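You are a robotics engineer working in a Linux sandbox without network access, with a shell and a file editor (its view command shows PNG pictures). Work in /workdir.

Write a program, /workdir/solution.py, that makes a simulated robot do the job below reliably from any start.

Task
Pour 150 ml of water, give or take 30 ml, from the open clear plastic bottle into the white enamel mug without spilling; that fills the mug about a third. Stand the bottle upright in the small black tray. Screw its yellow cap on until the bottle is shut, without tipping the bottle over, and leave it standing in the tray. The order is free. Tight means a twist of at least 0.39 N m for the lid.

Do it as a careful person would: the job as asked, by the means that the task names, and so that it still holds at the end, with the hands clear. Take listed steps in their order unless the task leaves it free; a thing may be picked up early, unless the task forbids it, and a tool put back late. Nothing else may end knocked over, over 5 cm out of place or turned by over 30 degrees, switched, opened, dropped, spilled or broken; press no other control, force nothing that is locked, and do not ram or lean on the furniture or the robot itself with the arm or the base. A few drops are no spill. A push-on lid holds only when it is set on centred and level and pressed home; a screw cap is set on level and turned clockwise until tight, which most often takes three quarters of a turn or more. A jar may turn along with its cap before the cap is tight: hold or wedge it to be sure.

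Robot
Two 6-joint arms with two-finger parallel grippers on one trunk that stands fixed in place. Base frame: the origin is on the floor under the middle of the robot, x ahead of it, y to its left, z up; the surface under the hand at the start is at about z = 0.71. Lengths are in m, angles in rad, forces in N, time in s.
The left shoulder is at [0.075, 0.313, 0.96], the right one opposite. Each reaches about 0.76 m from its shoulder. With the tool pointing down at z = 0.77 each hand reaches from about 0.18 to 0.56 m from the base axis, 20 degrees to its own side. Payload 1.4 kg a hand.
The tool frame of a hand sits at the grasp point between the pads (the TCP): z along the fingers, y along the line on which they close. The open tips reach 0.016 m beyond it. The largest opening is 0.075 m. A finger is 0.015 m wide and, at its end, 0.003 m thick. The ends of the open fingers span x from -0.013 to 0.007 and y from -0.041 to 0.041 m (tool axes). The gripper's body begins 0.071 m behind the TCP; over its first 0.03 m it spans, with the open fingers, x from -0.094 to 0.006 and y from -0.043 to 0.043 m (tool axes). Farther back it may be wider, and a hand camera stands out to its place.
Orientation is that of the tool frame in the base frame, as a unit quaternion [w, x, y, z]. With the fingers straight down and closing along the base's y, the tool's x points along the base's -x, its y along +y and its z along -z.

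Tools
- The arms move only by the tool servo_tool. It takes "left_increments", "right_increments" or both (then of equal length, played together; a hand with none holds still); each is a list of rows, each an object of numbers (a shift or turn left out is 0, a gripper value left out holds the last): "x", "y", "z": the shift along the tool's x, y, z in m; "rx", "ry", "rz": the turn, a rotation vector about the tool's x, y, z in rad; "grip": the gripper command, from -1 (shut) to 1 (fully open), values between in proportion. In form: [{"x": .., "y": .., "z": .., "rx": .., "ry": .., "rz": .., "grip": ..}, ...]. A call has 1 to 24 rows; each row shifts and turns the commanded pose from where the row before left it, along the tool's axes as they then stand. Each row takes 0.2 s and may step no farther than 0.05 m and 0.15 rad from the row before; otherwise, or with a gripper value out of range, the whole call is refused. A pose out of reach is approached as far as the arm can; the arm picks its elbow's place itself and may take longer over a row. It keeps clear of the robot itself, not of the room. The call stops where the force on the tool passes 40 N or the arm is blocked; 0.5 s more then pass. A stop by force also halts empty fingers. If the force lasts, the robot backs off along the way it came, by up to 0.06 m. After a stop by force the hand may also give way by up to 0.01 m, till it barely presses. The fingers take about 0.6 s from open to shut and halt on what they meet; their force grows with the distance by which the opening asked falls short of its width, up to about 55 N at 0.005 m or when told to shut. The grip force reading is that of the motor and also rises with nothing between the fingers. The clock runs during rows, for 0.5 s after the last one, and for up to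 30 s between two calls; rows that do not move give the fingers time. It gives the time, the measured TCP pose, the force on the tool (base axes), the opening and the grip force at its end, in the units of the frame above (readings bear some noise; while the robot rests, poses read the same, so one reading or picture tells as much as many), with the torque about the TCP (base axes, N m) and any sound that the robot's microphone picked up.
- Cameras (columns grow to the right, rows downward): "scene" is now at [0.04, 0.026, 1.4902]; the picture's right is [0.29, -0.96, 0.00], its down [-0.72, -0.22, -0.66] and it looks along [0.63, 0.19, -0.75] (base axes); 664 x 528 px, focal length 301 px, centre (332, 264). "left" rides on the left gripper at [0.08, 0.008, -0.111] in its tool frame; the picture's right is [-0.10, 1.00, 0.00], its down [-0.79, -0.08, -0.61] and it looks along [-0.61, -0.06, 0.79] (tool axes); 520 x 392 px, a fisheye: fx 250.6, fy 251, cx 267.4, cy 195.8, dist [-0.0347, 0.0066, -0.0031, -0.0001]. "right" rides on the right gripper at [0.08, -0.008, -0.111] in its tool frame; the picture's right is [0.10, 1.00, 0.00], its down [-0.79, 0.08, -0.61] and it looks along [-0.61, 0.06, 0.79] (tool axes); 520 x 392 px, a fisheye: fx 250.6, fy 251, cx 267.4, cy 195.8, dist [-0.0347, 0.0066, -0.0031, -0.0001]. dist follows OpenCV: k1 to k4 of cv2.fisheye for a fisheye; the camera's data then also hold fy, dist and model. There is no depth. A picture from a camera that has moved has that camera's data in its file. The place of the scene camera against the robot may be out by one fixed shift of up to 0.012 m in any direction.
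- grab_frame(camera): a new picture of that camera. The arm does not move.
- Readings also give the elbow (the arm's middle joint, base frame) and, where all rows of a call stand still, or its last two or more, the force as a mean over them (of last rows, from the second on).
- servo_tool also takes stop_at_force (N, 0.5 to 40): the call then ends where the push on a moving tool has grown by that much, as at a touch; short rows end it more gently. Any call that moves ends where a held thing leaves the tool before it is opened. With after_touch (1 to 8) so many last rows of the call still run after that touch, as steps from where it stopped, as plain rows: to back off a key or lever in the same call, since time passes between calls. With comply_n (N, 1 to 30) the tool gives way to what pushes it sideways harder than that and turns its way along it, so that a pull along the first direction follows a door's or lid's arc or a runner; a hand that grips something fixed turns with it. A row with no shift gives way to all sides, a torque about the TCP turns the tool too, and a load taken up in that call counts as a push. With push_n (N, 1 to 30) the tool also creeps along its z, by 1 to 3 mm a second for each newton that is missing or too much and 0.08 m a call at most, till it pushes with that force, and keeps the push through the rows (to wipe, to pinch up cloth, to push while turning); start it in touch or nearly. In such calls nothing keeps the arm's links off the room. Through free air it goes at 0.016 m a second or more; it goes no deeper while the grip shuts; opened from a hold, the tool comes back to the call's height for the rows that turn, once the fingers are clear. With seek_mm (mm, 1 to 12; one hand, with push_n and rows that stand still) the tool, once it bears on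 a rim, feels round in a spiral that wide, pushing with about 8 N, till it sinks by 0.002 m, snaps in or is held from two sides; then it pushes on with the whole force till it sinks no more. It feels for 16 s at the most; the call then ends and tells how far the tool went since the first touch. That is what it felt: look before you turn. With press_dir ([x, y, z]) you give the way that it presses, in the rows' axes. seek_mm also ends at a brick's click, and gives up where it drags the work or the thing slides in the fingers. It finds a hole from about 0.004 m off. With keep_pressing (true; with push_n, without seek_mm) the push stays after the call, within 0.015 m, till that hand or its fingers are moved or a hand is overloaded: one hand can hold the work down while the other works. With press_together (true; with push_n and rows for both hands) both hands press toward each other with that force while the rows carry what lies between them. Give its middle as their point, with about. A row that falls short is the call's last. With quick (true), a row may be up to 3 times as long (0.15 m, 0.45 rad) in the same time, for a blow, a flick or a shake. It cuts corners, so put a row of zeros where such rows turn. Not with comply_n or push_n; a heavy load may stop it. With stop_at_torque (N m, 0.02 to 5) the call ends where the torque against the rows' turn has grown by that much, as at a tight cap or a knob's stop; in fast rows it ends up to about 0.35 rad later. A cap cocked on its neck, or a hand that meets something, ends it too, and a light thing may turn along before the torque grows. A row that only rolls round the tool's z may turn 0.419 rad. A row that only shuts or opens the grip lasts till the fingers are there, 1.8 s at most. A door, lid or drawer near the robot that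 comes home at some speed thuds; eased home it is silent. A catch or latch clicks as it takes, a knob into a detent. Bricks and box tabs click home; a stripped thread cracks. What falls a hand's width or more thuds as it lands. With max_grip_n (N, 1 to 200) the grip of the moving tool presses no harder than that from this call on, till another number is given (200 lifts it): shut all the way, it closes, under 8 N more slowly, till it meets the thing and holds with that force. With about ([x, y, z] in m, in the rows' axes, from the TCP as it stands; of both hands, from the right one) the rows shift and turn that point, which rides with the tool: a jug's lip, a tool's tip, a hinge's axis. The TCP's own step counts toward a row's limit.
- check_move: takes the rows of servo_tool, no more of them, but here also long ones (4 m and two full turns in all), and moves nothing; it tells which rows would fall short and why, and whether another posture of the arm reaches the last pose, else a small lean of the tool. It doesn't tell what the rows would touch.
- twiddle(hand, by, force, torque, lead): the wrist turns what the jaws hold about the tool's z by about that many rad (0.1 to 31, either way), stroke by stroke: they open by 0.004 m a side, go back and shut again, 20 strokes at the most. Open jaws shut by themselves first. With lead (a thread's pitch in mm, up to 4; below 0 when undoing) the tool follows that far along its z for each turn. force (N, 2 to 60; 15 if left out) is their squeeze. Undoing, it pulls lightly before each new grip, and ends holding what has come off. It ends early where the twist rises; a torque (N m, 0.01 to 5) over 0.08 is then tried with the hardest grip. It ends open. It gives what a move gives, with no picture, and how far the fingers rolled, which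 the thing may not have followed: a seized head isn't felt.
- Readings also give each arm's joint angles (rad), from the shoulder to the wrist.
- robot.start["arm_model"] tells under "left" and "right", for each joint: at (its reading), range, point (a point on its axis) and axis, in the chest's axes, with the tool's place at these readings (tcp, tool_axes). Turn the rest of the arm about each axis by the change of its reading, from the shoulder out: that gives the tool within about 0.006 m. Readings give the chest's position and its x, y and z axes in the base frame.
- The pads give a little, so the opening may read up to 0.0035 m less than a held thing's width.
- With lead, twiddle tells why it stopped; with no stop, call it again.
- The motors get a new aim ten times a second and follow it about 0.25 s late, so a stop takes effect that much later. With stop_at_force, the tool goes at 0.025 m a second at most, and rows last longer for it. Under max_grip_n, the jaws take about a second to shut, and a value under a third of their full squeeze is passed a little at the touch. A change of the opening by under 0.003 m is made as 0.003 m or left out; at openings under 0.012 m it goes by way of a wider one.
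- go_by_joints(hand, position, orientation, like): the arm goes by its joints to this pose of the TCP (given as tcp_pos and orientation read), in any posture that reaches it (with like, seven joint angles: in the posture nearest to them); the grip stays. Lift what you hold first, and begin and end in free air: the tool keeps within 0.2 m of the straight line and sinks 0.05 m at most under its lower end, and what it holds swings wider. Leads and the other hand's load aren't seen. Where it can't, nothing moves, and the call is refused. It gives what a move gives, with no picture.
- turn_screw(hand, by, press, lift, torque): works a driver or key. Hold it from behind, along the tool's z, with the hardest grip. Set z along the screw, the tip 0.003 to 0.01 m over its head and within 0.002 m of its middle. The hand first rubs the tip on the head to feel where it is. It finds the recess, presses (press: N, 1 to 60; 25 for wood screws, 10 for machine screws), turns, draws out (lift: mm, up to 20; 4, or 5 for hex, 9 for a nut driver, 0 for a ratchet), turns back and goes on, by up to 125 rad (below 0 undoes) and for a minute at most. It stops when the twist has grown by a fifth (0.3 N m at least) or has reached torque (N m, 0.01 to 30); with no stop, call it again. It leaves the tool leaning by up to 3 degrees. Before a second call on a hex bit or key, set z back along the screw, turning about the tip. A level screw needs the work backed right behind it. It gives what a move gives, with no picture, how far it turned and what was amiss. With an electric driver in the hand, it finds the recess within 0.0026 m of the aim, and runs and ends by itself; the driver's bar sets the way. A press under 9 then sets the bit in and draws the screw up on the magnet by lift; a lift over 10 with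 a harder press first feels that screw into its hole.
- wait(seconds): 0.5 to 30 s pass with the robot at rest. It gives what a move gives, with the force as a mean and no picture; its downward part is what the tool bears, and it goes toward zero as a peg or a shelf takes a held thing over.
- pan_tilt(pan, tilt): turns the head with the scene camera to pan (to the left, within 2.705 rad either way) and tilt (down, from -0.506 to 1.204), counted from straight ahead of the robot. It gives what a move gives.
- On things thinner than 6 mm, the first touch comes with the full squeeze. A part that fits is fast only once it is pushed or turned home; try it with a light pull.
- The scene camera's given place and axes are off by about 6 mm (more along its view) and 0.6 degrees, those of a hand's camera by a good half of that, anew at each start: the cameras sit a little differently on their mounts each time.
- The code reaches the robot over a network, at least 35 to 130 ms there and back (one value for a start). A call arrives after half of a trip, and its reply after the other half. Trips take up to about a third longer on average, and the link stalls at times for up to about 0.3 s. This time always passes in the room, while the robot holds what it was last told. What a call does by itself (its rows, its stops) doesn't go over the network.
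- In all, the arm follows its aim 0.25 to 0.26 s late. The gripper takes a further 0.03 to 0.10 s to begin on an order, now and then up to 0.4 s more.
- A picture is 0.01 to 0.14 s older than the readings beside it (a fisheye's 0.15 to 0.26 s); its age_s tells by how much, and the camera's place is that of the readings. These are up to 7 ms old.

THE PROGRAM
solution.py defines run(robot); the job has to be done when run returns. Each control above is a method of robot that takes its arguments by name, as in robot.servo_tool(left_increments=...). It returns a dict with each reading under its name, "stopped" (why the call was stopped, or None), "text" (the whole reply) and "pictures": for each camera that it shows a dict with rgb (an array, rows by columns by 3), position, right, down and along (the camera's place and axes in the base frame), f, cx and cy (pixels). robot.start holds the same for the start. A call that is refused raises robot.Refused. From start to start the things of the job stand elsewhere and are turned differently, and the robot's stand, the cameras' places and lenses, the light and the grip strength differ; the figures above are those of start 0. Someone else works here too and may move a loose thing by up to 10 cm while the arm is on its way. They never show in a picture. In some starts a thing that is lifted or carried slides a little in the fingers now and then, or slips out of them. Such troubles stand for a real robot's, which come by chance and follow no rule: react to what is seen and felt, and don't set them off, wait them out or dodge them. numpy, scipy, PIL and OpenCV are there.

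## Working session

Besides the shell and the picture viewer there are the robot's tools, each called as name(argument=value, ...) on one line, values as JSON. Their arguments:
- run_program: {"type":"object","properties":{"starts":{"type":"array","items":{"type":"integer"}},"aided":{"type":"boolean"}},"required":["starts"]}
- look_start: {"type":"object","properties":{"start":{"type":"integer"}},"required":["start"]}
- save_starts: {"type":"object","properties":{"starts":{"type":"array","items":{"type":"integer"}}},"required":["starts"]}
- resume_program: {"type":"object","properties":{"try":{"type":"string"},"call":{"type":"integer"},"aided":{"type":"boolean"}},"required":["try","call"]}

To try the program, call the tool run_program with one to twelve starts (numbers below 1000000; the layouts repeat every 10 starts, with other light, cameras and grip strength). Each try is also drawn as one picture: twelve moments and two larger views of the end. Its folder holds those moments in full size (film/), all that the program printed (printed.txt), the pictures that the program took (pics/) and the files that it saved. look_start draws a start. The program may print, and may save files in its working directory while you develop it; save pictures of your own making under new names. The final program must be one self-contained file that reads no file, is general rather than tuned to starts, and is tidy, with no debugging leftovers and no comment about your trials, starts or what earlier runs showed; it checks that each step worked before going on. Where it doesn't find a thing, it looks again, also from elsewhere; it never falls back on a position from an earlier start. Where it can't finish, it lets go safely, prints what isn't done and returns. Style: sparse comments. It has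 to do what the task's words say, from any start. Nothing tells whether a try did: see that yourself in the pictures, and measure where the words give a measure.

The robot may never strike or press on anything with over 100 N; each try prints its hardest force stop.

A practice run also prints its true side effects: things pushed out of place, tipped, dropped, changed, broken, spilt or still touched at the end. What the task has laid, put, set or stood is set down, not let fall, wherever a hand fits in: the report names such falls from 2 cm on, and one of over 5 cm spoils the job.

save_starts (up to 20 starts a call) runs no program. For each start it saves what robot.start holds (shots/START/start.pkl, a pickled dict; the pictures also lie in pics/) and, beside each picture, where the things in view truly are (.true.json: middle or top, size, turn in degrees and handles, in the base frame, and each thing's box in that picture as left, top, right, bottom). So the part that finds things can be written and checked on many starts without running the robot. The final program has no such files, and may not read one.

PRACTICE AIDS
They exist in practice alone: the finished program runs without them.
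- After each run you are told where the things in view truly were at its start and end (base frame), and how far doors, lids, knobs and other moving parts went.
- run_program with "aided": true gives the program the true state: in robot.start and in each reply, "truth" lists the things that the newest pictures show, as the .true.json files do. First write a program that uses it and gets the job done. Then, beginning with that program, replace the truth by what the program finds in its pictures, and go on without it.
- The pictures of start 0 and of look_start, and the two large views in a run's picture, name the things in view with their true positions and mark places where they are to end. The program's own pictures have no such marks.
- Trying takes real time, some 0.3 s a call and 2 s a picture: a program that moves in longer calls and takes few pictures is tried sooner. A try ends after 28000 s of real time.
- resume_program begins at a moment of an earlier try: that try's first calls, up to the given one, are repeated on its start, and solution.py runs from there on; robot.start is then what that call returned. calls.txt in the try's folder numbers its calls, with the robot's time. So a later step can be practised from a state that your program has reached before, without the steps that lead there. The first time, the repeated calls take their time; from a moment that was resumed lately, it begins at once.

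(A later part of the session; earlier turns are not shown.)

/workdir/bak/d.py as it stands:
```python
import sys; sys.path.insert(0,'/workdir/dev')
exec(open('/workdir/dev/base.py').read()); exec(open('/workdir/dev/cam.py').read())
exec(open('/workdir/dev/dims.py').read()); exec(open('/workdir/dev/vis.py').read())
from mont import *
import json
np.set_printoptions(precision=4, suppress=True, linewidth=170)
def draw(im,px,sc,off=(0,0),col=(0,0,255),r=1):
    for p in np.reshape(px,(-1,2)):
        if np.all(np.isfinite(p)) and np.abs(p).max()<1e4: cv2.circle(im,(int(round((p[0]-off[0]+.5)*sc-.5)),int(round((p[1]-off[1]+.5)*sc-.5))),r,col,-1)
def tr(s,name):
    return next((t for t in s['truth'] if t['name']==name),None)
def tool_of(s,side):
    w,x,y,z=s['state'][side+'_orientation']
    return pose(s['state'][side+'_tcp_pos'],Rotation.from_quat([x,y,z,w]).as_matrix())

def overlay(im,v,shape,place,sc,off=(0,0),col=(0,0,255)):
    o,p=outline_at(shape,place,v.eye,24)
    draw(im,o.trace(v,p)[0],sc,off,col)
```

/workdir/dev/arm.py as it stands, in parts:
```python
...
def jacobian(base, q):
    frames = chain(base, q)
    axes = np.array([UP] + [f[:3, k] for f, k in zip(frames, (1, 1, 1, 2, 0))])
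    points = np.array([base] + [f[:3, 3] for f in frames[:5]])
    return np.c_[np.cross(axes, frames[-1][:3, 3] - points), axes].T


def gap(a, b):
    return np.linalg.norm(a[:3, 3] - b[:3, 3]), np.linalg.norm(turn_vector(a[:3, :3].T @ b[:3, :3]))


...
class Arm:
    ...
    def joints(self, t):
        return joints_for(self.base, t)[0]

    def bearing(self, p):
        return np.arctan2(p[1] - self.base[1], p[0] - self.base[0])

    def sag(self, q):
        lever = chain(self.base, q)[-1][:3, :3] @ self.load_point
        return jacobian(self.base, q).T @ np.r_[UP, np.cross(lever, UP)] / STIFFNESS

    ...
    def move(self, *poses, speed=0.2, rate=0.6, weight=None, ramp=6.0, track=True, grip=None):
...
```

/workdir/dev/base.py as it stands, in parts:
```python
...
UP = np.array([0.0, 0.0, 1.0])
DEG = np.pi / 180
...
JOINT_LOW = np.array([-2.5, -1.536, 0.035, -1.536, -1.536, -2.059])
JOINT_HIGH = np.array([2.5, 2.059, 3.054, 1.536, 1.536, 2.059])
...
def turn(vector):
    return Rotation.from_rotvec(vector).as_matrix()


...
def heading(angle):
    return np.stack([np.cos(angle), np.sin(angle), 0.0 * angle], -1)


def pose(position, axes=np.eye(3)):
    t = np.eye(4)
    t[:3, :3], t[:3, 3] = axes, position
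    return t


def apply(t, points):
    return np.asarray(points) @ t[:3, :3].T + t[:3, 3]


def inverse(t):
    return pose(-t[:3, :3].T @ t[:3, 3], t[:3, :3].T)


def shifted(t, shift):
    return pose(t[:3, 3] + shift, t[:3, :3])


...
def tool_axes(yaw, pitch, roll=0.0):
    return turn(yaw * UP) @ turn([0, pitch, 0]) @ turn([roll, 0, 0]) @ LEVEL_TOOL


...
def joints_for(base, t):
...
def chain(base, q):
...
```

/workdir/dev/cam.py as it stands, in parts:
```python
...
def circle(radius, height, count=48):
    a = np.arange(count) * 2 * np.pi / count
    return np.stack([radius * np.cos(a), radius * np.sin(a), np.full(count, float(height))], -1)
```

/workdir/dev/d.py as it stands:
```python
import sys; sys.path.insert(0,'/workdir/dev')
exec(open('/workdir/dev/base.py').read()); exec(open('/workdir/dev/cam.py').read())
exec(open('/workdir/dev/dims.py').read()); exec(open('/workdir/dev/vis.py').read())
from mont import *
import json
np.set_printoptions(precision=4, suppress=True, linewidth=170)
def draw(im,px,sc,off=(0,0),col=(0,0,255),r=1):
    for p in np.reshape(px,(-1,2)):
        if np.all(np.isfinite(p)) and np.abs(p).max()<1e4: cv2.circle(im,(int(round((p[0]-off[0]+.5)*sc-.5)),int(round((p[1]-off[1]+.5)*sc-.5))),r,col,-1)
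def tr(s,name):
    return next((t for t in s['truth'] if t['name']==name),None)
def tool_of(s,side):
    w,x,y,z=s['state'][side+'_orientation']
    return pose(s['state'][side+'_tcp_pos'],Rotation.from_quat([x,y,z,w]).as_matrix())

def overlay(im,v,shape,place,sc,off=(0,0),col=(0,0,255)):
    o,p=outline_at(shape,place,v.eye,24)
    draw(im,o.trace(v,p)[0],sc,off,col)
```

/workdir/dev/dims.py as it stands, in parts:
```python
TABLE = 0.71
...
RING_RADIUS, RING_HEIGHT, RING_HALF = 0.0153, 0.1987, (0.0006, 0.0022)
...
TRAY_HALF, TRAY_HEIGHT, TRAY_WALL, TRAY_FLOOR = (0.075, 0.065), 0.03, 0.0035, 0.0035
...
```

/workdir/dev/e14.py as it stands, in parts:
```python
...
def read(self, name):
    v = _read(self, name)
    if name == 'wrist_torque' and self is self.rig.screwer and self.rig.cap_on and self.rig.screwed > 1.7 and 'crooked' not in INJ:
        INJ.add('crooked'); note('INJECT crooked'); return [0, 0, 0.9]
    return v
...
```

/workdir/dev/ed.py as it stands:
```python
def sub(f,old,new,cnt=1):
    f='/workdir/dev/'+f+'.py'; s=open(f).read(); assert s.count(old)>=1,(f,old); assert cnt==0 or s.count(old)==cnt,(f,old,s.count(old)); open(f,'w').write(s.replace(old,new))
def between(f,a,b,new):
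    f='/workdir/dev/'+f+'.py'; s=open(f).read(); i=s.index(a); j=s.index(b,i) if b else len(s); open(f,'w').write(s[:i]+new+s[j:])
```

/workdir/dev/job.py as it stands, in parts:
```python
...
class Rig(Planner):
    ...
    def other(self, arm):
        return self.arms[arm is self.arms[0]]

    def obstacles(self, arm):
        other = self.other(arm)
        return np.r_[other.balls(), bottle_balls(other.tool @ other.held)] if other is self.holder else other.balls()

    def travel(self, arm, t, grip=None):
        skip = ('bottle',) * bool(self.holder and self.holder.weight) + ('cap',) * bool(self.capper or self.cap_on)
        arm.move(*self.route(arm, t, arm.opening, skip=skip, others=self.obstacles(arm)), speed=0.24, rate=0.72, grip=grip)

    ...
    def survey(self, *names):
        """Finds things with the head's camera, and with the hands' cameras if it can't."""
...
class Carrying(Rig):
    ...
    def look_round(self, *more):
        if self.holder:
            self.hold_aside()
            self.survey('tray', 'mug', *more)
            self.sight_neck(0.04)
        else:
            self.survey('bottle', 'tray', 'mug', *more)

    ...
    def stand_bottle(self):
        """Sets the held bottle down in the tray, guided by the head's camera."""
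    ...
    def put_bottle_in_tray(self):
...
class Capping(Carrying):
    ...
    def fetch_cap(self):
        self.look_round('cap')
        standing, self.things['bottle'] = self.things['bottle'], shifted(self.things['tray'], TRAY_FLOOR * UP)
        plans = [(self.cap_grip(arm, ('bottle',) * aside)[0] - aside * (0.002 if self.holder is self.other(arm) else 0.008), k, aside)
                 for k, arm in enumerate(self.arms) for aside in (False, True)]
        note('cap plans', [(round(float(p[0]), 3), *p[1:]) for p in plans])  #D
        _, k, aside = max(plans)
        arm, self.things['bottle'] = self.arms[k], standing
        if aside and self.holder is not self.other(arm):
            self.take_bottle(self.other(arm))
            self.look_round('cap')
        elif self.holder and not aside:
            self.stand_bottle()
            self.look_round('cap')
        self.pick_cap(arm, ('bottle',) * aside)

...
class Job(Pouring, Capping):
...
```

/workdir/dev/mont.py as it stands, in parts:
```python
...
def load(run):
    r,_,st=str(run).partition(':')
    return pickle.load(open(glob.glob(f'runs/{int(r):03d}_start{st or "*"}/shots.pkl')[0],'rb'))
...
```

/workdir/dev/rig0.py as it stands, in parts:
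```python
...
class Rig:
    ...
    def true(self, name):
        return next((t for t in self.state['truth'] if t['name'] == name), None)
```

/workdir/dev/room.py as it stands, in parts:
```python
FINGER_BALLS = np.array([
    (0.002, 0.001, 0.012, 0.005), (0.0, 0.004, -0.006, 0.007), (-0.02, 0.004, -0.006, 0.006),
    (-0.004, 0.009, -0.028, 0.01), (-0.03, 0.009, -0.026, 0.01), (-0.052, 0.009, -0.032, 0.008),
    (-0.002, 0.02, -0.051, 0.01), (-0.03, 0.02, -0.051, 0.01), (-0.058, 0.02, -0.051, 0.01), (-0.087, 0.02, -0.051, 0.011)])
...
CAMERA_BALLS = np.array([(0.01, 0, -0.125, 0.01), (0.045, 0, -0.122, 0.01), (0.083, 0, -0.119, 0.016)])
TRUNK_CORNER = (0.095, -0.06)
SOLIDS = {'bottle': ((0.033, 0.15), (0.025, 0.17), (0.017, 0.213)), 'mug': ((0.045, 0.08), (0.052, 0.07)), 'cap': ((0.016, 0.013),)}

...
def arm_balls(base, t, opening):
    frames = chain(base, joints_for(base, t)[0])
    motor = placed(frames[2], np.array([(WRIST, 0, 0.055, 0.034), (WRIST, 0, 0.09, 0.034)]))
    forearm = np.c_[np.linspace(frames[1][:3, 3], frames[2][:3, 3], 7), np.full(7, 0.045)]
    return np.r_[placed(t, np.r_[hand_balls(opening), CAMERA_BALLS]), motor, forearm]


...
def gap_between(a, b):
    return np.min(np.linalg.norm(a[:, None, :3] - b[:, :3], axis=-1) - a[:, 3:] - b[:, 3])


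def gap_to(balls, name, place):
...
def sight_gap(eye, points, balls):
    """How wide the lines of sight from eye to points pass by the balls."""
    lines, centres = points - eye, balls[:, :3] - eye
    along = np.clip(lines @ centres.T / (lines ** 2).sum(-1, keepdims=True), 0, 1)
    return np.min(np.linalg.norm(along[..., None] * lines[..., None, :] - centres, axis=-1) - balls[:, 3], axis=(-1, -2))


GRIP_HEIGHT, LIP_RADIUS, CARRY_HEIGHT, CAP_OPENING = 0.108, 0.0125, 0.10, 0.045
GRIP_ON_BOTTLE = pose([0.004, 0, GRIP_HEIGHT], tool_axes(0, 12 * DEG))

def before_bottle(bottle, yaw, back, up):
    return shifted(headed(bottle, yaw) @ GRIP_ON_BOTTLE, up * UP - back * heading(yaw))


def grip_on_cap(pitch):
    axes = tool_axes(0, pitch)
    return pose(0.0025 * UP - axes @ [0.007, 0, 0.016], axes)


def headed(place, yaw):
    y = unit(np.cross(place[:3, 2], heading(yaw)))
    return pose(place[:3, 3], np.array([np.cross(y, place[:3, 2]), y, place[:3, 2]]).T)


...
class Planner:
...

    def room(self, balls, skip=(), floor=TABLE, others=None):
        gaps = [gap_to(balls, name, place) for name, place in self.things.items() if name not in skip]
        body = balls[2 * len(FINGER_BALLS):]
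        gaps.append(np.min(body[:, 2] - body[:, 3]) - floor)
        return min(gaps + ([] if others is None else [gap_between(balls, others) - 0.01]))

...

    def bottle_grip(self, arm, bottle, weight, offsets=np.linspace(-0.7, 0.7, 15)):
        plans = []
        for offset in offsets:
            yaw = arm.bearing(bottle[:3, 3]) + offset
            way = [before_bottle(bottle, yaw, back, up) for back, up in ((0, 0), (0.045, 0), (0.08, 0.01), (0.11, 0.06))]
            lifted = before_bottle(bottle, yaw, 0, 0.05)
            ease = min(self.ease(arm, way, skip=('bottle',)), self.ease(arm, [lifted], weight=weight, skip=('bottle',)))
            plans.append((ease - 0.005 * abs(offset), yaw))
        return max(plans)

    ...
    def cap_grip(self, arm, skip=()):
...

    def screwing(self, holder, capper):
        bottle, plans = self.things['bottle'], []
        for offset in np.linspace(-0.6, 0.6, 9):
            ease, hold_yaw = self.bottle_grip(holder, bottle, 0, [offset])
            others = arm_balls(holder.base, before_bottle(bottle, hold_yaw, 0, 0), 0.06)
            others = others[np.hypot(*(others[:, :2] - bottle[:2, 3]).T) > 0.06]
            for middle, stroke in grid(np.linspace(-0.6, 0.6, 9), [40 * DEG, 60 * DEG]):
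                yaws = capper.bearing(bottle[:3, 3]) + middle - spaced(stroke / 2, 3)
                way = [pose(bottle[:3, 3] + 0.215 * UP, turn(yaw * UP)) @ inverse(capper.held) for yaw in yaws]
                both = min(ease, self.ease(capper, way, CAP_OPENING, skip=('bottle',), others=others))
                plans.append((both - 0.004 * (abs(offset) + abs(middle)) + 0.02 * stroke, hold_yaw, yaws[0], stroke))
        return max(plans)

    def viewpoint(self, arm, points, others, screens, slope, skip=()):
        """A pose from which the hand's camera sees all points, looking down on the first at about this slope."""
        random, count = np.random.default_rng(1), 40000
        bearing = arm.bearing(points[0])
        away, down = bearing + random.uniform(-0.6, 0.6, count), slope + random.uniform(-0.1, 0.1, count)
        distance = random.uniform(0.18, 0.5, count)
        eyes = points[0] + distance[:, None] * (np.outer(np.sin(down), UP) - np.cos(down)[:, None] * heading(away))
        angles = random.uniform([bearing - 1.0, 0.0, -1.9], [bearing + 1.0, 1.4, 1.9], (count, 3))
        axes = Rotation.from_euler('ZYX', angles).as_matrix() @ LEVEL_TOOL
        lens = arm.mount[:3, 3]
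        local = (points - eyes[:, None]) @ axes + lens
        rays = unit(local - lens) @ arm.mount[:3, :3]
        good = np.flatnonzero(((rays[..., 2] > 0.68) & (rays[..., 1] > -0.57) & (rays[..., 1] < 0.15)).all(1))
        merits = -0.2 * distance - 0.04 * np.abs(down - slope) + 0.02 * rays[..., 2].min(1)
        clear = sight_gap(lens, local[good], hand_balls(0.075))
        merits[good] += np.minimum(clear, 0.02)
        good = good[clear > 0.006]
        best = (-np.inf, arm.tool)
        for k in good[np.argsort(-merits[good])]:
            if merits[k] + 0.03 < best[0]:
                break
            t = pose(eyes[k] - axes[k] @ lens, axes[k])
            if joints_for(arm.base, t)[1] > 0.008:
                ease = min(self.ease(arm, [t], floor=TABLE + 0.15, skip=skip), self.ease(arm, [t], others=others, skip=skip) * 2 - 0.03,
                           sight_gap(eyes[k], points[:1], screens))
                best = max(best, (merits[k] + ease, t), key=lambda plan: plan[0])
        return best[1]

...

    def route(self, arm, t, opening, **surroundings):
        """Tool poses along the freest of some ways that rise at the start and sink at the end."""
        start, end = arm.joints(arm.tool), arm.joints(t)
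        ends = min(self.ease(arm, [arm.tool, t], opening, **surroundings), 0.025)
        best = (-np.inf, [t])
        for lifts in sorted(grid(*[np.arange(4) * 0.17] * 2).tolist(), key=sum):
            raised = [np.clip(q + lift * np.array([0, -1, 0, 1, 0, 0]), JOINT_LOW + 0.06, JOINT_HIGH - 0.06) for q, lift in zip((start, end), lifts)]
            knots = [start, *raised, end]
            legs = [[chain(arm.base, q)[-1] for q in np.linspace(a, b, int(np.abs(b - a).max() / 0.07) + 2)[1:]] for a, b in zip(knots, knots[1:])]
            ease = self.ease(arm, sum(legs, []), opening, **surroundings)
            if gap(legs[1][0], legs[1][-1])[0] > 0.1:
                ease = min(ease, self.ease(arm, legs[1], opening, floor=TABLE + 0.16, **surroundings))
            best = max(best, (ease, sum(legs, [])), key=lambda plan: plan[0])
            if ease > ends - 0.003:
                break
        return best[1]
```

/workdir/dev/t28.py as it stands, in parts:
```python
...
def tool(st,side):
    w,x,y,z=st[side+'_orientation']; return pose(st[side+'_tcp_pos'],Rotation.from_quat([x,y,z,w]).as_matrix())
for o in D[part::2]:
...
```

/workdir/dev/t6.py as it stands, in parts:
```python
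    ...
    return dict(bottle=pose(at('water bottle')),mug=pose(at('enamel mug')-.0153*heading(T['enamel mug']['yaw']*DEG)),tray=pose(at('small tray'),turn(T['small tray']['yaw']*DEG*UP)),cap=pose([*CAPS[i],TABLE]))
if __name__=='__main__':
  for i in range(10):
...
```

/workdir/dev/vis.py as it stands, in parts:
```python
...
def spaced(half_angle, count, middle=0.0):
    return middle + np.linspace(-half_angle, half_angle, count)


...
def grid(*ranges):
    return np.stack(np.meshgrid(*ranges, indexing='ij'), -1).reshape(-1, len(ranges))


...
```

```bash
cd /workdir; cat dev/lib.py | head -20; ls shots | head -3; cat > dev/t32.py <<'EOF'
import pickle,glob,json,sys
src=''.join(open(f'/workdir/dev/{n}.py').read() for n in ('base','dims','cam','vis','find','arm','room','job'))
def note(*a): pass
exec(src)
np.set_printoptions(precision=3,suppress=True,linewidth=200)
class R: pass
r=R(); r.start=pickle.load(open(sorted(glob.glob('/workdir/shots/3/start.pkl'))[0],'rb'))
j=Job(r); arm=j.arms[0]
def put(arm,t):
    q=Rotation.from_matrix(t[:3,:3]).as_quat(); j.state[arm.side+'_tcp_pos']=t[:3,3]; j.state[arm.side+'_orientation']=[q[3],*q[:3]]
for a in j.arms: put(a,pose([0.33, -0.4 * a.inward, 1.02], tool_axes(0, 50 * DEG)))
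j.things=dict(bottle=pose([.542,.206,TABLE]),tray=pose([.514,.002,TABLE],turn(-34*DEG*UP)),mug=pose([.695,-.01,TABLE]),cap=pose([.673,.081,TABLE]))
ease,yaw,pitch=j.cap_grip(arm); print(ease,yaw/DEG,pitch/DEG)
t=shifted(pose(j.things['cap'][:3,3],turn(yaw*UP))@grip_on_cap(pitch)@pose([0,0,-.12]),.02*UP)
way=j.route(arm,t,0.075,skip=(),others=j.obstacles(arm))
for p in way:
    b=arm_balls(arm.base,p,0.075); g=[gap_to(b[k:k+1],'bottle',j.things['bottle']) for k in range(len(b))]
    print(p[:3,3],'gap %.3f ball %d'%(min(g),np.argmin(g)),b[np.argmin(g)],'ease %.3f'%j.ease(arm,[p]))
EOF
python3 dev/t32.py; python3 - <<'EOF'
from PIL import Image
import glob
fs=sorted(glob.glob('/workdir/runs/038_start73/pics/*.png'))[3:6]; print(fs)
W=Image.new('RGB',(1500,500))
for i,f in enumerate(fs):
    im=Image.open(f)
    if 'scene' in f: im=im.crop((200,130,450,380))
    W.paste(im.resize((500,500)),(i*500,0))
W.save('/workdir/dev/m0.png')
EOF
```

```text
exec(open('/workdir/dev/d.py').read())
for f in ('find','arm','room'): exec(open(f'/workdir/dev/{f}.py').read())
LAST={}
def found(view,name,place,support,guess,strayed,*a): LAST.update(place=place,support=support,strayed=strayed)
def scanned(view,name,place,score,support,hits): LAST.update(place=place,support=support,score=score,hits=hits)
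def gauged(view,profile,heights,level,contrast): LAST.update(profile=profile,heights=heights,level=level,contrast=contrast)
def note(*a): print(*a)
NAMES = dict({'held bottle':'water bottle'},bottle='water bottle', label='water bottle', ring='water bottle', mug='enamel mug', cap='lid', tray='small tray')
np.set_printoptions(precision=2, suppress=True, linewidth=170)
0
1
10
0.0036925178525782296 -13.916547130775138 40.0
[0.33 0.4  1.02] gap 0.251 ball 10 [0.336 0.361 1.01  0.005] ease 0.030
[0.355 0.394 1.016] gap 0.228 ball 10 [0.36  0.356 1.006 0.005] ease 0.030
[0.38  0.385 1.011] gap 0.204 ball 10 [0.385 0.347 1.    0.005] ease 0.030
[0.405 0.373 1.005] gap 0.178 ball 10 [0.409 0.335 0.994 0.005] ease 0.030
[0.429 0.358 0.998] gap 0.150 ball 10 [0.432 0.32  0.987 0.005] ease 0.030
[0.452 0.341 0.99 ] gap 0.121 ball 10 [0.455 0.302 0.979 0.005] ease 0.030
[0.474 0.32  0.981] gap 0.090 ball 10 [0.476 0.281 0.97  0.005] ease 0.030
[0.494 0.296 0.97 ] gap 0.058 ball 10 [0.496 0.258 0.959 0.005] ease 0.030
[0.513 0.27  0.959] gap 0.028 ball 10 [0.514 0.231 0.948 0.005] ease 0.028
[0.529 0.242 0.947] gap 0.008 ball 10 [0.529 0.203 0.936 0.005] ease 0.008
[0.542 0.211 0.933] gap 0.012 ball 10 [0.542 0.172 0.923 0.005] ease 0.012
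[0.552 0.179 0.919] gap -0.004 ball 1 [0.556 0.22  0.924 0.007] ease -0.004
[0.559 0.145 0.904] gap -0.007 ball 3 [0.551 0.194 0.926 0.01 ] ease -0.007
[0.563 0.11  0.888] gap 0.004 ball 6 [0.54  0.175 0.923 0.01 ] ease 0.004
[0.568 0.108 0.868] gap 0.006 ball 6 [0.546 0.173 0.902 0.01 ] ease 0.006
[0.573 0.106 0.847] gap 0.001 ball 6 [0.55  0.171 0.881 0.01 ] ease 0.001
[0.576 0.105 0.825] gap -0.005 ball 6 [0.553 0.17  0.86  0.01 ] ease -0.005
['/workdir/runs/038_start73/pics/005_scene.png', '/workdir/runs/038_start73/pics/009_left.png', '/workdir/runs/038_start73/pics/013_scene.png']
```

View /workdir/dev/m0.png

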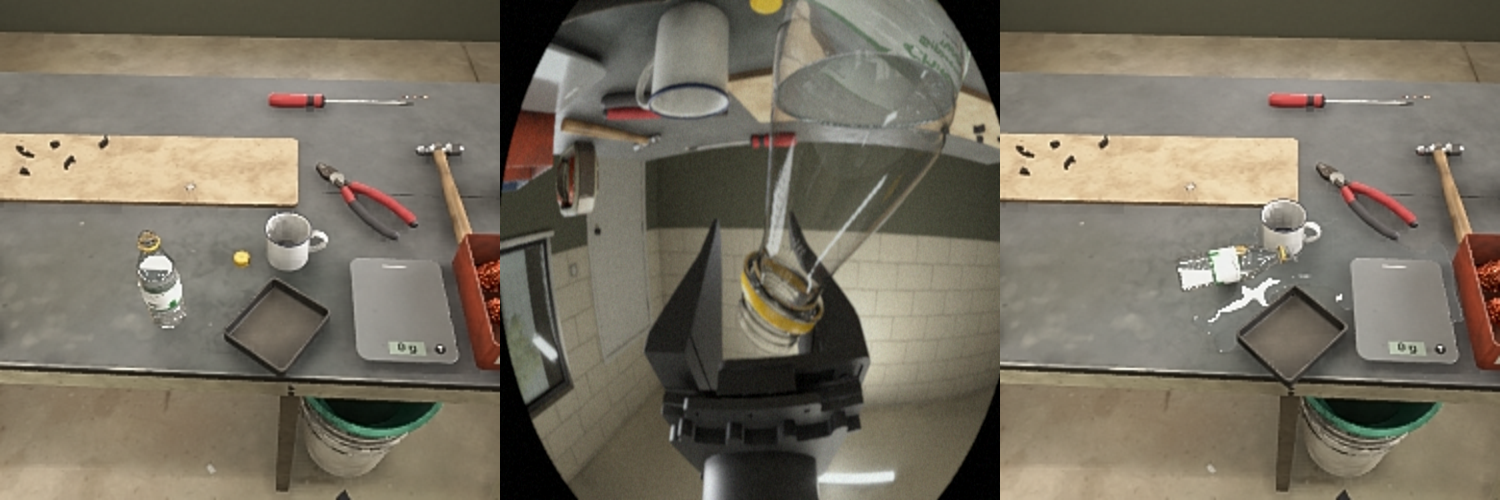

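```bash
cd /workdir; cp dev/room.py bak/room_036.py; grep -n "\.room(\|SOLIDS\|gap_to" dev/{arm,room,job,find}.py; python3 - <<'EOF'
exec(open('/workdir/dev/ed.py').read())
between('room','    def room(self, balls','    def bottle_grip','''    def room(self, arm, t, opening, skip=(), floor=TABLE, others=None):
        balls = arm_balls(arm.base, t, opening)
        body = balls[2 * len(FINGER_BALLS):]
        gaps = [gap_to(balls, name, place) - TIPPING_MARGIN * (name == 'bottle') for name, place in self.things.items() if name not in skip]
        to_trunk = np.min(np.max(balls[:, [0, 2]] - arm.base[[0, 2]] - TRUNK_CORNER, axis=1) - balls[:, 3])
        return min(*gaps, to_trunk, np.min(body[:, 2] - body[:, 3]) - floor, np.inf if others is None else gap_between(balls, others) - 0.01)

    def ease(self, arm, poses, opening=0.075, weight=0.0, **surroundings):
        least = 0.03
        for t in poses:
            q, margin = joints_for(arm.base, t)
            least = min(least, 2 * margin - 0.01)
            if least < -0.02:
                break
            droop = weight and weight * np.linalg.norm(jacobian(arm.base, q)[:3] @ arm.sag(q))
            least = min(least, 2.5 * (0.056 - droop), self.room(arm, t, opening, **surroundings))
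        return least

''')
s=open('/workdir/dev/room.py').read()
s=s[:s.index('    def route(self')]+'''    def route(self, arm, t, opening, **surroundings):
        """Tool poses along the freest of some ways that rise at the start and sink at the end."""
        def lack(p, floor):
            wanted = min(0.035, *(room + 0.15 * gap(p, end)[0] for end, room in ends))
            return wanted - self.room(arm, p, opening, floor=floor, **surroundings)

        ends = [(p, self.room(arm, p, opening, **surroundings)) for p in (arm.tool, t)]
        start, end = arm.joints(arm.tool), arm.joints(t)
        best = (np.inf, [t])
        for lifts in sorted(grid(*[np.arange(5) * 0.17] * 2).tolist(), key=sum):
            raised = [np.clip(q + lift * np.array([0, -1, 0, 1, 0, 0]), JOINT_LOW + 0.06, JOINT_HIGH - 0.06) for q, lift in zip((start, end), lifts)]
            knots = [start, *raised, end]
            legs = [[chain(arm.base, q)[-1] for q in np.linspace(a, b, int(np.abs(b - a).max() / 0.07) + 2)[1:]] for a, b in zip(knots, knots[1:])]
            floors = TABLE, TABLE + 0.15 * (gap(legs[1][0], legs[1][-1])[0] > 0.1), TABLE
            worst = max(lack(p, floor) for leg, floor in zip(legs, floors) for p in leg)
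            if worst < best[0] - 0.002:
                best = worst, sum(legs, [])
            if worst < 0.004:
                break
        routed(self, arm, best, opening, ends, surroundings)  #D
        return best[1]
'''
s=s.replace("TRUNK_CORNER = (0.095, -0.06)\n","TRUNK_CORNER, TIPPING_MARGIN = (0.095, -0.06), 0.015\n")
open('/workdir/dev/room.py','w').write(s)
sub('job','''        arm.move(*self.route(arm, t, arm.opening, skip=skip, others=self.obstacles(arm)), speed=0.24, rate=0.72, grip=grip)''',
'''        opening = arm.opening if grip is None else 0.0375 * (grip + 1)
        arm.move(*self.route(arm, t, opening, skip=skip, others=self.obstacles(arm)), speed=0.24, rate=0.72, grip=grip)''')
sub('job','''        elif self.holder and not aside:
            self.stand_bottle()
            self.look_round('cap')
''','''        elif not aside:
            self.put_bottle_in_tray()
            self.survey('cap')
''')
sub('dbg','def gauged(','''def routed(job, arm, best, opening, ends, surroundings):
    gaps = {n: round(1000 * min(gap_to(arm_balls(arm.base, p, opening), n, t) for p in best[1])) for n, t in job.things.items() if n not in surroundings['skip']}
    note('  route', arm.side, f'lack {best[0] * 1000:.0f} n {len(best[1])} ends', [round(1000 * e[1]) for e in ends], gaps)

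def gauged(''')
EOF
cat > dev/t32.py <<'EOF'
import pickle,glob,json,sys,time
src=''.join(open(f'/workdir/dev/{n}.py').read() for n in ('base','dims','cam','vis','find','arm','room','job'))
def note(*a): pass
def routed(job, arm, best, opening, ends, surroundings):
    gaps = {n: round(1000 * min(gap_to(arm_balls(arm.base, p, opening), n, t) for p in best[1])) for n, t in job.things.items() if n not in surroundings['skip']}
    print('    route', arm.side, f'lack {best[0] * 1000:.0f} n {len(best[1])} top {max(p[2,3] for p in best[1]):.2f} ends', [round(1000 * e[1]) for e in ends], gaps)
exec(src)
np.set_printoptions(precision=3,suppress=True,linewidth=200)
class R: pass
def put(j,arm,t):
    q=Rotation.from_matrix(t[:3,:3]).as_quat(); j.state[arm.side+'_tcp_pos']=t[:3,3]; j.state[arm.side+'_orientation']=[q[3],*q[:3]]
def layout(L):
    T={}
    for f in glob.glob(f'/workdir/shots/*{L}/pics/*.true.json')+glob.glob(f'/workdir/shots/*{L}/*.true.json'):
        d=json.load(open(f)); d=d if isinstance(d,list) else d.get('things',d)
        for t in d: T[t['name']]=t
    return T
CAPS={}
for L in range(10):
    for d in glob.glob(f'/workdir/runs/03[2-46]_start*{L}/log.txt'):
        for l in open(d):
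            if 'scan cap' in l: CAPS[L]=[float(x)/1000 for x in l.split('[')[2].split(']')[0].split()]; break
if __name__=='__main__':
  for L in range(10):
    r=R(); r.start=pickle.load(open(f'/workdir/shots/{L}/start.pkl','rb'))
    j=Job(r); T=layout(L)
    home=lambda a: pose([0.33, -0.4 * a.inward, 1.02], tool_axes(0, 50 * DEG))
    for a in j.arms: put(j,a,home(a))
    tray=pose(T['small tray']['centre'][:2]+[TABLE],turn(T['small tray']['yaw']*DEG*UP))
    m=T['enamel mug']; mug=pose(np.array(m['centre'][:2]+[TABLE])-.0153*heading(m['yaw']*DEG))
    j.things=dict(bottle=shifted(tray,TRAY_FLOOR*UP),tray=tray,mug=mug,cap=pose(CAPS[L]+[TABLE]))
    plans=[(j.cap_grip(arm,('bottle',)*aside),k,aside) for k,arm in enumerate(j.arms) for aside in (False,True)]
    print(L,[(round(p[0][0]*1000),round(p[0][1]/DEG),round(p[0][2]/DEG),p[1],p[2]) for p in plans])
    (e,yaw,pitch),k,_=max(p for p in plans if not p[2]); arm=j.arms[k]
    g=pose(j.things['cap'][:3,3],turn(yaw*UP))@grip_on_cap(pitch)
    t=shifted(g@pose([0,0,-.12]),.02*UP); t0=time.time()
    print('    at grip',{n:round(1000*min(gap_to(arm_balls(arm.base,g@pose([0,0,-b]),CAP_OPENING),n,p) for b in (0,.04,.08,.12))) for n,p in j.things.items() if n!='cap'})
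    j.route(arm,t,CAP_OPENING,skip=(),others=j.obstacles(arm))
EOF
python3 dev/t32.py
```

```text
dev/room.py:11:SOLIDS = {'bottle': ((0.033, 0.15), (0.025, 0.17), (0.017, 0.213)), 'mug': ((0.045, 0.08), (0.052, 0.07)), 'cap': ((0.016, 0.013),)}
dev/room.py:39:def gap_to(balls, name, place):
dev/room.py:44:        beyond = [np.c_[np.hypot(p[:, 0], p[:, 1]) - radius, p[:, 2] - top] for radius, top in SOLIDS[name]]
dev/room.py:93:        gaps = [gap_to(balls, name, place) for name, place in self.things.items() if name not in skip]
dev/room.py:108:            least = min(least, 2.5 * (0.056 - droop), to_trunk, self.room(balls, **surroundings))
0 [(17, -60, 43, 0, False), (17, -60, 43, 0, True), (-9, -10, 37, 1, False), (-4, -5, 37, 1, True)]
    at grip {'bottle': 89, 'tray': 42, 'mug': 23}
    route left lack -11 n 19 top 1.02 ends [142, 111] {'bottle': 129, 'tray': 111, 'mug': 123, 'cap': 118}
1 [(25, -26, 49, 0, False), (27, -20, 49, 0, True), (-28, 32, 37, 1, False), (-28, 32, 37, 1, True)]
    at grip {'bottle': 42, 'tray': 27, 'mug': 32}
    route left lack 0 n 18 top 1.02 ends [142, 31] {'bottle': 46, 'tray': 85, 'mug': 131, 'cap': 120}
2 [(17, -36, 49, 0, False), (21, -25, 49, 0, True), (-8, 67, 49, 1, False), (21, 9, 55, 1, True)]
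    at grip {'bottle': 34, 'tray': 20, 'mug': 35}
    route left lack -0 n 18 top 1.02 ends [142, 27] {'bottle': 42, 'tray': 85, 'mug': 127, 'cap': 120}
3 [(10, -48, 43, 0, False), (10, -48, 43, 0, True), (-48, 32, 37, 1, False), (-48, 32, 37, 1, True)]
    at grip {'bottle': 84, 'tray': 52, 'mug': 15}
    route left lack -12 n 19 top 1.02 ends [142, 86] {'bottle': 101, 'tray': 113, 'mug': 115, 'cap': 118}
4 [(-45, -31, 37, 0, False), (-45, -31, 37, 0, True), (16, 15, 43, 1, False), (19, 9, 43, 1, True)]
    at grip {'bottle': 39, 'tray': 39, 'mug': 19}
    route right lack -0 n 18 top 1.02 ends [142, 24] {'bottle': 39, 'tray': 78, 'mug': 87, 'cap': 118}
5 [(-17, -56, 37, 0, False), (-10, -28, 43, 0, True), (10, 37, 43, 1, False), (11, 31, 43, 1, True)]
    at grip {'bottle': 29, 'tray': 14, 'mug': 22}
    route right lack 0 n 19 top 1.02 ends [142, 25] {'bottle': 40, 'tray': 76, 'mug': 75, 'cap': 118}
6 [(-1, -75, 37, 0, False), (5, -57, 49, 0, True), (-13, 56, 52, 1, False), (-6, -7, 49, 1, True)]
    at grip {'bottle': 26, 'tray': 10, 'mug': 30}
    route left lack 5 n 21 top 1.03 ends [142, 25] {'bottle': 40, 'tray': 68, 'mug': 129, 'cap': 116}
7 [(10, -26, 49, 0, False), (12, -21, 49, 0, True), (-26, 37, 37, 1, False), (-26, 37, 37, 1, True)]
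    at grip {'bottle': 26, 'tray': 12, 'mug': 25}
    route left lack 0 n 19 top 1.02 ends [142, 15] {'bottle': 30, 'tray': 86, 'mug': 126, 'cap': 120}
8 [(3, -24, 40, 0, False), (3, -24, 40, 0, True), (-27, 16, 37, 1, False), (-27, 16, 37, 1, True)]
    at grip {'bottle': 76, 'tray': 32, 'mug': 25}
    route left lack 4 n 19 top 1.02 ends [142, 65] {'bottle': 80, 'tray': 96, 'mug': 119, 'cap': 117}
9 [(20, -19, 43, 0, False), (20, -19, 43, 0, True), (-73, 31, 37, 1, False), (-73, 31, 37, 1, True)]
    at grip {'bottle': 61, 'tray': 38, 'mug': 25}
    route left lack -8 n 19 top 1.02 ends [142, 46] {'bottle': 61, 'tray': 89, 'mug': 115, 'cap': 118}
```

```bash
cd /workdir; grep -A3 "cap in hand" runs/038_start70/log.txt | grep "cap in hand\| ring \|STEP" | tail -42 | cut -c1-150; python3 - <<'EOF'
from PIL import Image
import glob
fs=sorted(glob.glob('/workdir/runs/038_start70/pics/*.png'))
print([f[-12:] for f in fs[-20:]])
sel=[fs[i] for i in (-18,-17,-16,-15,-14,-3)]
W=Image.new('RGB',(1500,1000))
for i,f in enumerate(sel):
    W.paste(Image.open(f).crop((205,115,330,240)).resize((500,500),Image.BICUBIC),((i%3)*500,(i//3)*500))
W.save('/workdir/dev/m0.png')
EOF
```

```text
[158s c110 p28] STEP drag2 slope -0.1412251007579836
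[160s c113 p29]     cap in hand True [-4.71 -0.15  0.64] [ 0.98  1.73 -0.01]
[160s c113 p29]   ring [505.71 -58.03 912.54] moved [ 2.96 -1.89  0.22] sup [0.85] stray 0.4
[160s c113 p29] STEP level slope -0.27666904615346866
[164s c117 p30]     cap in hand True [-4.81 -0.15  0.43] [ 1.06  1.82 -0.02]
[164s c117 p30]   ring [500.3  -54.59 913.23] moved [-2.45  1.55  0.9 ] sup [0.91] stray 0.3
[164s c117 p30] STEP lifted slope -0.4741862972625455
[168s c121 p31]     cap in hand True [-4.61 -0.17  0.48] [ 1.13  2.12 -0.02]
[168s c121 p31]   ring [503.46 -53.63 913.19] moved [0.71 2.51 0.87] sup [0.7] stray 0.3
[168s c121 p31] STEP hover slope -0.2410227631791227
[172s c125 p32]     cap in hand True [-4.63 -0.16  0.45] [ 0.99  2.26 -0.02]
[172s c125 p32]   ring [501.07 -53.43 913.61] moved [-1.67  2.71  1.29] sup [0.83] stray 0.3
[172s c125 p32] STEP hover slope -0.24778128209489167
[175s c128 p33]     cap in hand True [-4.81 -0.19  0.46] [ 0.9   2.34 -0.02]
[175s c128 p33]   ring [508.45 -55.77 911.15] moved [ 5.7   0.37 -1.17] sup [0.66] stray 0.7
[175s c128 p33] STEP land slope -0.20158606355415523
[178s c131 p34]     cap in hand True [-4.77 -0.17  0.43] [ 0.83  2.26 -0.02]
[178s c131 p34]   ring [509.53 -54.66 911.18] moved [ 6.79  1.48 -1.14] sup [0.68] stray 0.8
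[178s c131 p34] STEP drag1 slope -0.18791150871986248
[180s c134 p35]     cap in hand True [-4.72 -0.16  0.43] [ 0.75  2.3  -0.02]
[180s c134 p35]   ring [510.   -55.27 911.29] moved [ 7.25  0.87 -1.03] sup [0.66] stray 0.9
[180s c134 p35] STEP drag2 slope -0.2064539620518435
[183s c137 p36]     cap in hand True [-4.95 -0.19  0.62] [ 0.86  2.75 -0.02]
[183s c137 p36]   ring [503.11 -55.44 913.02] moved [0.36 0.7  0.7 ] sup [0.82] stray 0.1
[183s c137 p36] STEP level slope -0.2666068976058874
[187s c141 p37]     cap in hand True [-5.41 -0.18  0.5 ] [ 0.93  2.97 -0.02]
[187s c141 p37]   ring [499.35 -52.2  912.92] moved [-3.39  3.95  0.6 ] sup [0.85] stray 0.5
[187s c141 p37] STEP lifted slope -0.4825074041299499
[191s c145 p38]     cap in hand True [-5.37 -0.18  0.52] [ 0.96  2.98 -0.02]
[191s c145 p38]   ring [498.94 -51.45 913.8 ] moved [-3.8   4.69  1.47] sup [0.81] stray 0.6
[191s c145 p38] STEP hover slope -0.2489548641711112
[195s c149 p39]     cap in hand True [-5.35 -0.17  0.51] [ 1.01  3.03 -0.03]
[195s c149 p39]   ring [499.97 -52.02 913.68] moved [-2.78  4.12  1.36] sup [0.8] stray 0.5
[195s c149 p39] STEP hover slope -0.2490324961118391
[198s c152 p40]     cap in hand True [-5.24 -0.21  0.58] [ 1.    3.16 -0.03]
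[198s c152 p40]   ring [510.25 -53.86 910.51] moved [ 7.51  2.28 -1.81] sup [0.67] stray 0.9
[198s c152 p40] STEP land slope -0.19844580672871276
[200s c155 p41]     cap in hand True [-5.26 -0.2   0.57] [ 0.94  3.25 -0.03]
[200s c155 p41]   ring [509.85 -54.   910.44] moved [ 7.1   2.15 -1.88] sup [0.66] stray 0.9
[200s c155 p41] STEP drag1 slope -0.1985452908715127
[202s c158 p42]     cap in hand True [-5.41 -0.17  0.59] [ 0.83  3.36 -0.02]
[202s c158 p42]   ring [522.73 -56.23 908.16] moved [19.99 -0.09 -4.17] sup [0.86] stray 2.5
['10_right.png', '114_left.png', '119_left.png', '122_left.png', '126_left.png', '129_left.png', '132_left.png', '137_left.png', '141_left.png', '146_left.png', '149_left.png', '152_left.png', '155_left.png', '159_left.png', '163_left.png', '167_left.png', '172_left.png', '175_left.png', '178_left.png', '182_left.png']
```

View /workdir/dev/m0.png

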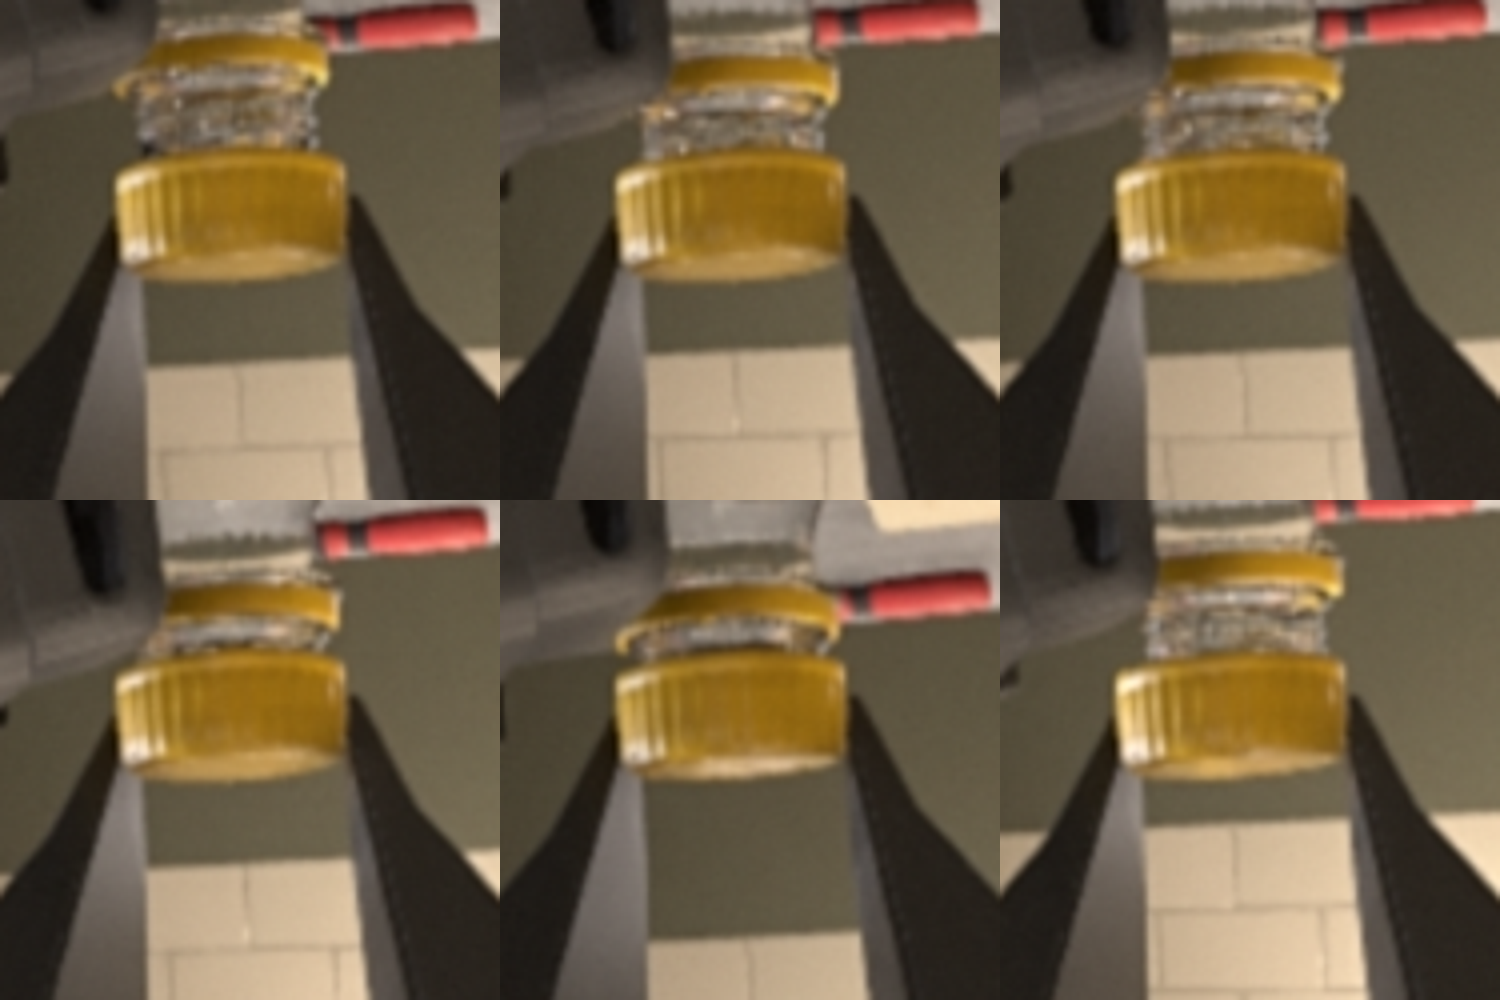

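```bash
cd /workdir; grep -h "screwing\|cap grip " runs/038_start70/log.txt runs/038_start41/log.txt runs/038_start24/log.txt| cut -c1-120; python3 - <<'EOF'
exec(open('/workdir/dev/ed.py').read())
between('room','    def screwing(self','    def viewpoint','''    def screwing(self, holder, capper):
        bottle, plans = self.things['bottle'], []
        ring = apply(bottle, circle(RING_RADIUS, RING_HEIGHT, 8))
        for offset in np.linspace(-0.6, 0.6, 9):
            ease, hold_yaw = self.bottle_grip(holder, bottle, 0, [offset])
            others = arm_balls(holder.base, before_bottle(bottle, hold_yaw, 0, 0), 0.06)
            others = others[np.hypot(*(others[:, :2] - bottle[:2, 3]).T) > 0.06]
            for middle, stroke in grid(np.linspace(-0.6, 0.6, 9), [40 * DEG, 60 * DEG]):
                yaws = capper.bearing(bottle[:3, 3]) + middle - spaced(stroke / 2, 3)
                caps = [over_neck(bottle, yaws[0], 0.21, -HOOK_SHORT, HOOK_LEAN)] + [over_neck(bottle, yaw, 0.21) for yaw in yaws]
                way = [cap @ inverse(capper.held) for cap in caps]
                sight = sight_gap((way[0] @ capper.mount)[:3, 3], ring, others)
                both = min(ease, self.ease(capper, way, CAP_OPENING, skip=('bottle',), others=others), sight + 0.012)
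                plans.append((both - 0.004 * (abs(offset) + abs(middle)) + 0.02 * stroke, hold_yaw, yaws[0], stroke))
        return max(plans)

''')
sub('room','''def headed(place, yaw):''','''def over_neck(bottle, yaw, height, ahead=0.0, lean=0.0):
    """The cap's pose above the bottle; leaning lowers the side toward the hand."""
    return headed(bottle, yaw) @ pose([ahead, 0, height], turn([0, -lean, 0]))


def headed(place, yaw):''')
sub('room','''GRIP_ON_BOTTLE = pose(''','''HOOK_SHORT, HOOK_LEAN = 0.005, 0.07
GRIP_ON_BOTTLE = pose(''')
EOF
cat > dev/t33.py <<'EOF'
exec(open('/workdir/dev/t32.py').read().split("if __name__")[0])
def detail(j,holder,capper,hy,y,stroke):
    bottle=j.things['bottle']; ring = apply(bottle, circle(RING_RADIUS, RING_HEIGHT, 8))
    others = arm_balls(holder.base, before_bottle(bottle, hy, 0, 0), 0.06)
    others = others[np.hypot(*(others[:, :2] - bottle[:2, 3]).T) > 0.06]
    way=[c@inverse(capper.held) for c in (over_neck(bottle,y,.21,-HOOK_SHORT,HOOK_LEAN),over_neck(bottle,y,.21),over_neck(bottle,y-stroke/2,.21),over_neck(bottle,y-stroke,.21))]
    return 'sight',[round(1000*sight_gap((w@capper.mount)[:3,3],ring,others)) for w in way],'gap',[round(1000*gap_between(arm_balls(capper.base,w,CAP_OPENING),others)) for w in way],'reach',[round(1000*joints_for(capper.base,w)[1]) for w in way],'hold',round(1000*j.bottle_grip(holder,bottle,0,[hy-holder.bearing(bottle[:3,3])])[0])
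for L,k,pitch in ((0,0,43),(0,0,49),(1,0,49),(2,0,49),(2,1,55),(3,0,43),(4,1,43),(5,1,43),(6,0,37),(7,0,49),(8,0,40),(9,0,43)):
    r=R(); r.start=pickle.load(open(f'/workdir/shots/{L}/start.pkl','rb'))
    j=Job(r); T=layout(L)
    tray=pose(T['small tray']['centre'][:2]+[TABLE],turn(T['small tray']['yaw']*DEG*UP))
    m=T['enamel mug']; mug=pose(np.array(m['centre'][:2]+[TABLE])-.0153*heading(m['yaw']*DEG))
    j.things=dict(bottle=shifted(tray,TRAY_FLOOR*UP),tray=tray,mug=mug)
    capper=j.arms[k]; holder=j.other(capper); capper.held=inverse(grip_on_cap(pitch*DEG))
    e,hy,y,s=j.screwing(holder,capper)
    print(L,k,pitch,round(e*1000),round(hy/DEG),round(y/DEG),round(s/DEG),*detail(j,holder,capper,hy,y,s))
    if L==0 and pitch==43: print('   was',*detail(j,holder,capper,44*DEG,-18*DEG,40*DEG))
EOF
python3 dev/t33.py
```

```text
[8s c4 p0] cap grip 0.014159349955630842 -31.00999229071386 43.0
[18s c7 p1] cap grip 0.01435728843981886 -31.704735780895543 43.0
[104s c66 p16] screwing 0.034946902490382466 56.87031207720485 -10.575569234433745 59.99999999999999
[8s c4 p0] cap grip 0.023201270875794322 -14.50164264404027 49.0
[18s c7 p1] cap grip 0.020592183673902354 -14.132085937254615 46.0
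[107s c68 p16] screwing 0.04554395102393195 69.21129662539217 -2.0705878362767063 59.99999999999999
[8s c4 p0] cap grip -0.011816950717721878 55.14005840963219 37.0
[19s c7 p1] cap grip -0.011687647031131735 55.32096451740949 37.0
[108s c74 p17] screwing 0.046293951023931953 -58.37581773355218 73.1350561915302 59.99999999999999
0 0 43 41 54 -11 60 sight [25, 28, 35, 39] gap [39, 38, 43, 42] reach [82, 62, 84, 62] hold 22
   was sight [24, 27, 31, 37] gap [34, 34, 43, 43] reach [92, 71, 84, 77] hold 6
0 0 49 41 54 -11 60 sight [28, 31, 37, 39] gap [38, 38, 42, 42] reach [58, 39, 57, 39] hold 22
1 0 49 46 68 -3 60 sight [31, 34, 38, 38] gap [42, 42, 43, 42] reach [74, 55, 73, 55] hold 27
2 0 49 47 55 -12 60 sight [30, 33, 38, 38] gap [40, 39, 42, 42] reach [68, 49, 67, 49] hold 28
2 1 55 48 -42 93 60 sight [38, 38, 38, 36] gap [42, 42, 43, 40] reach [44, 39, 81, 97] hold 30
3 0 43 48 42 -29 60 sight [25, 28, 37, 38] gap [39, 39, 43, 43] reach [127, 105, 89, 31] hold 29
4 1 43 46 -59 73 60 sight [38, 38, 38, 29] gap [42, 43, 43, 43] reach [85, 68, 102, 93] hold 28
5 1 43 47 -48 82 60 sight [38, 38, 37, 29] gap [42, 43, 43, 40] reach [43, 28, 74, 77] hold 28
6 0 37 47 65 -1 60 sight [20, 24, 33, 38] gap [38, 39, 43, 42] reach [97, 102, 111, 102] hold 28
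7 0 49 47 51 -19 60 sight [29, 31, 38, 38] gap [40, 39, 43, 42] reach [96, 74, 71, 32] hold 28
8 0 40 46 58 -9 60 sight [23, 26, 35, 38] gap [42, 42, 43, 42] reach [45, 26, 49, 26] hold 27
9 0 43 46 69 -5 60 sight [26, 29, 38, 38] gap [42, 43, 43, 43] reach [104, 94, 116, 94] hold 27
```

```bash
cd /workdir; python3 - <<'EOF'
from PIL import Image
W=Image.new('RGB',(1560,588))
for i,f in enumerate(['038_start70/pics/126_left.png','038_start70/pics/137_left.png']):
    W.paste(Image.open('/workdir/runs/'+f).rotate(180).resize((780,588),Image.BICUBIC),(i*780,0))
W.save('/workdir/dev/m0.png')
EOF
grep "align\|gripped" runs/038_start70/log.txt | tail -6 | cut -c1-200
```

```text
[82s c53 p15] align right [23.64 -8.37 -3.02] [ 2.49  0.31 -1.38]
[115s c69 p17] align left [18.15 -1.03  0.89] [-0.26 -0.05 -0.17]
[117s c72 p18] align left [18.7  -0.92  0.58] [-0.31  0.16 -0.06]
[127s c78 p20] align right [28.1  -8.05 -6.24] [ 1.18  1.82 -0.67]
[130s c81 p21] align right [26.81 -5.59 -0.19] [ 2.5   1.13 -1.46]
[142s c94 p23] gripped right [497.81 -58.48 821.82] err [-1.02 -1.05 -0.29] W 0.44 lead 15 w 0.0604 ('true', [0.48, -0.059, 0.82], 0)
```

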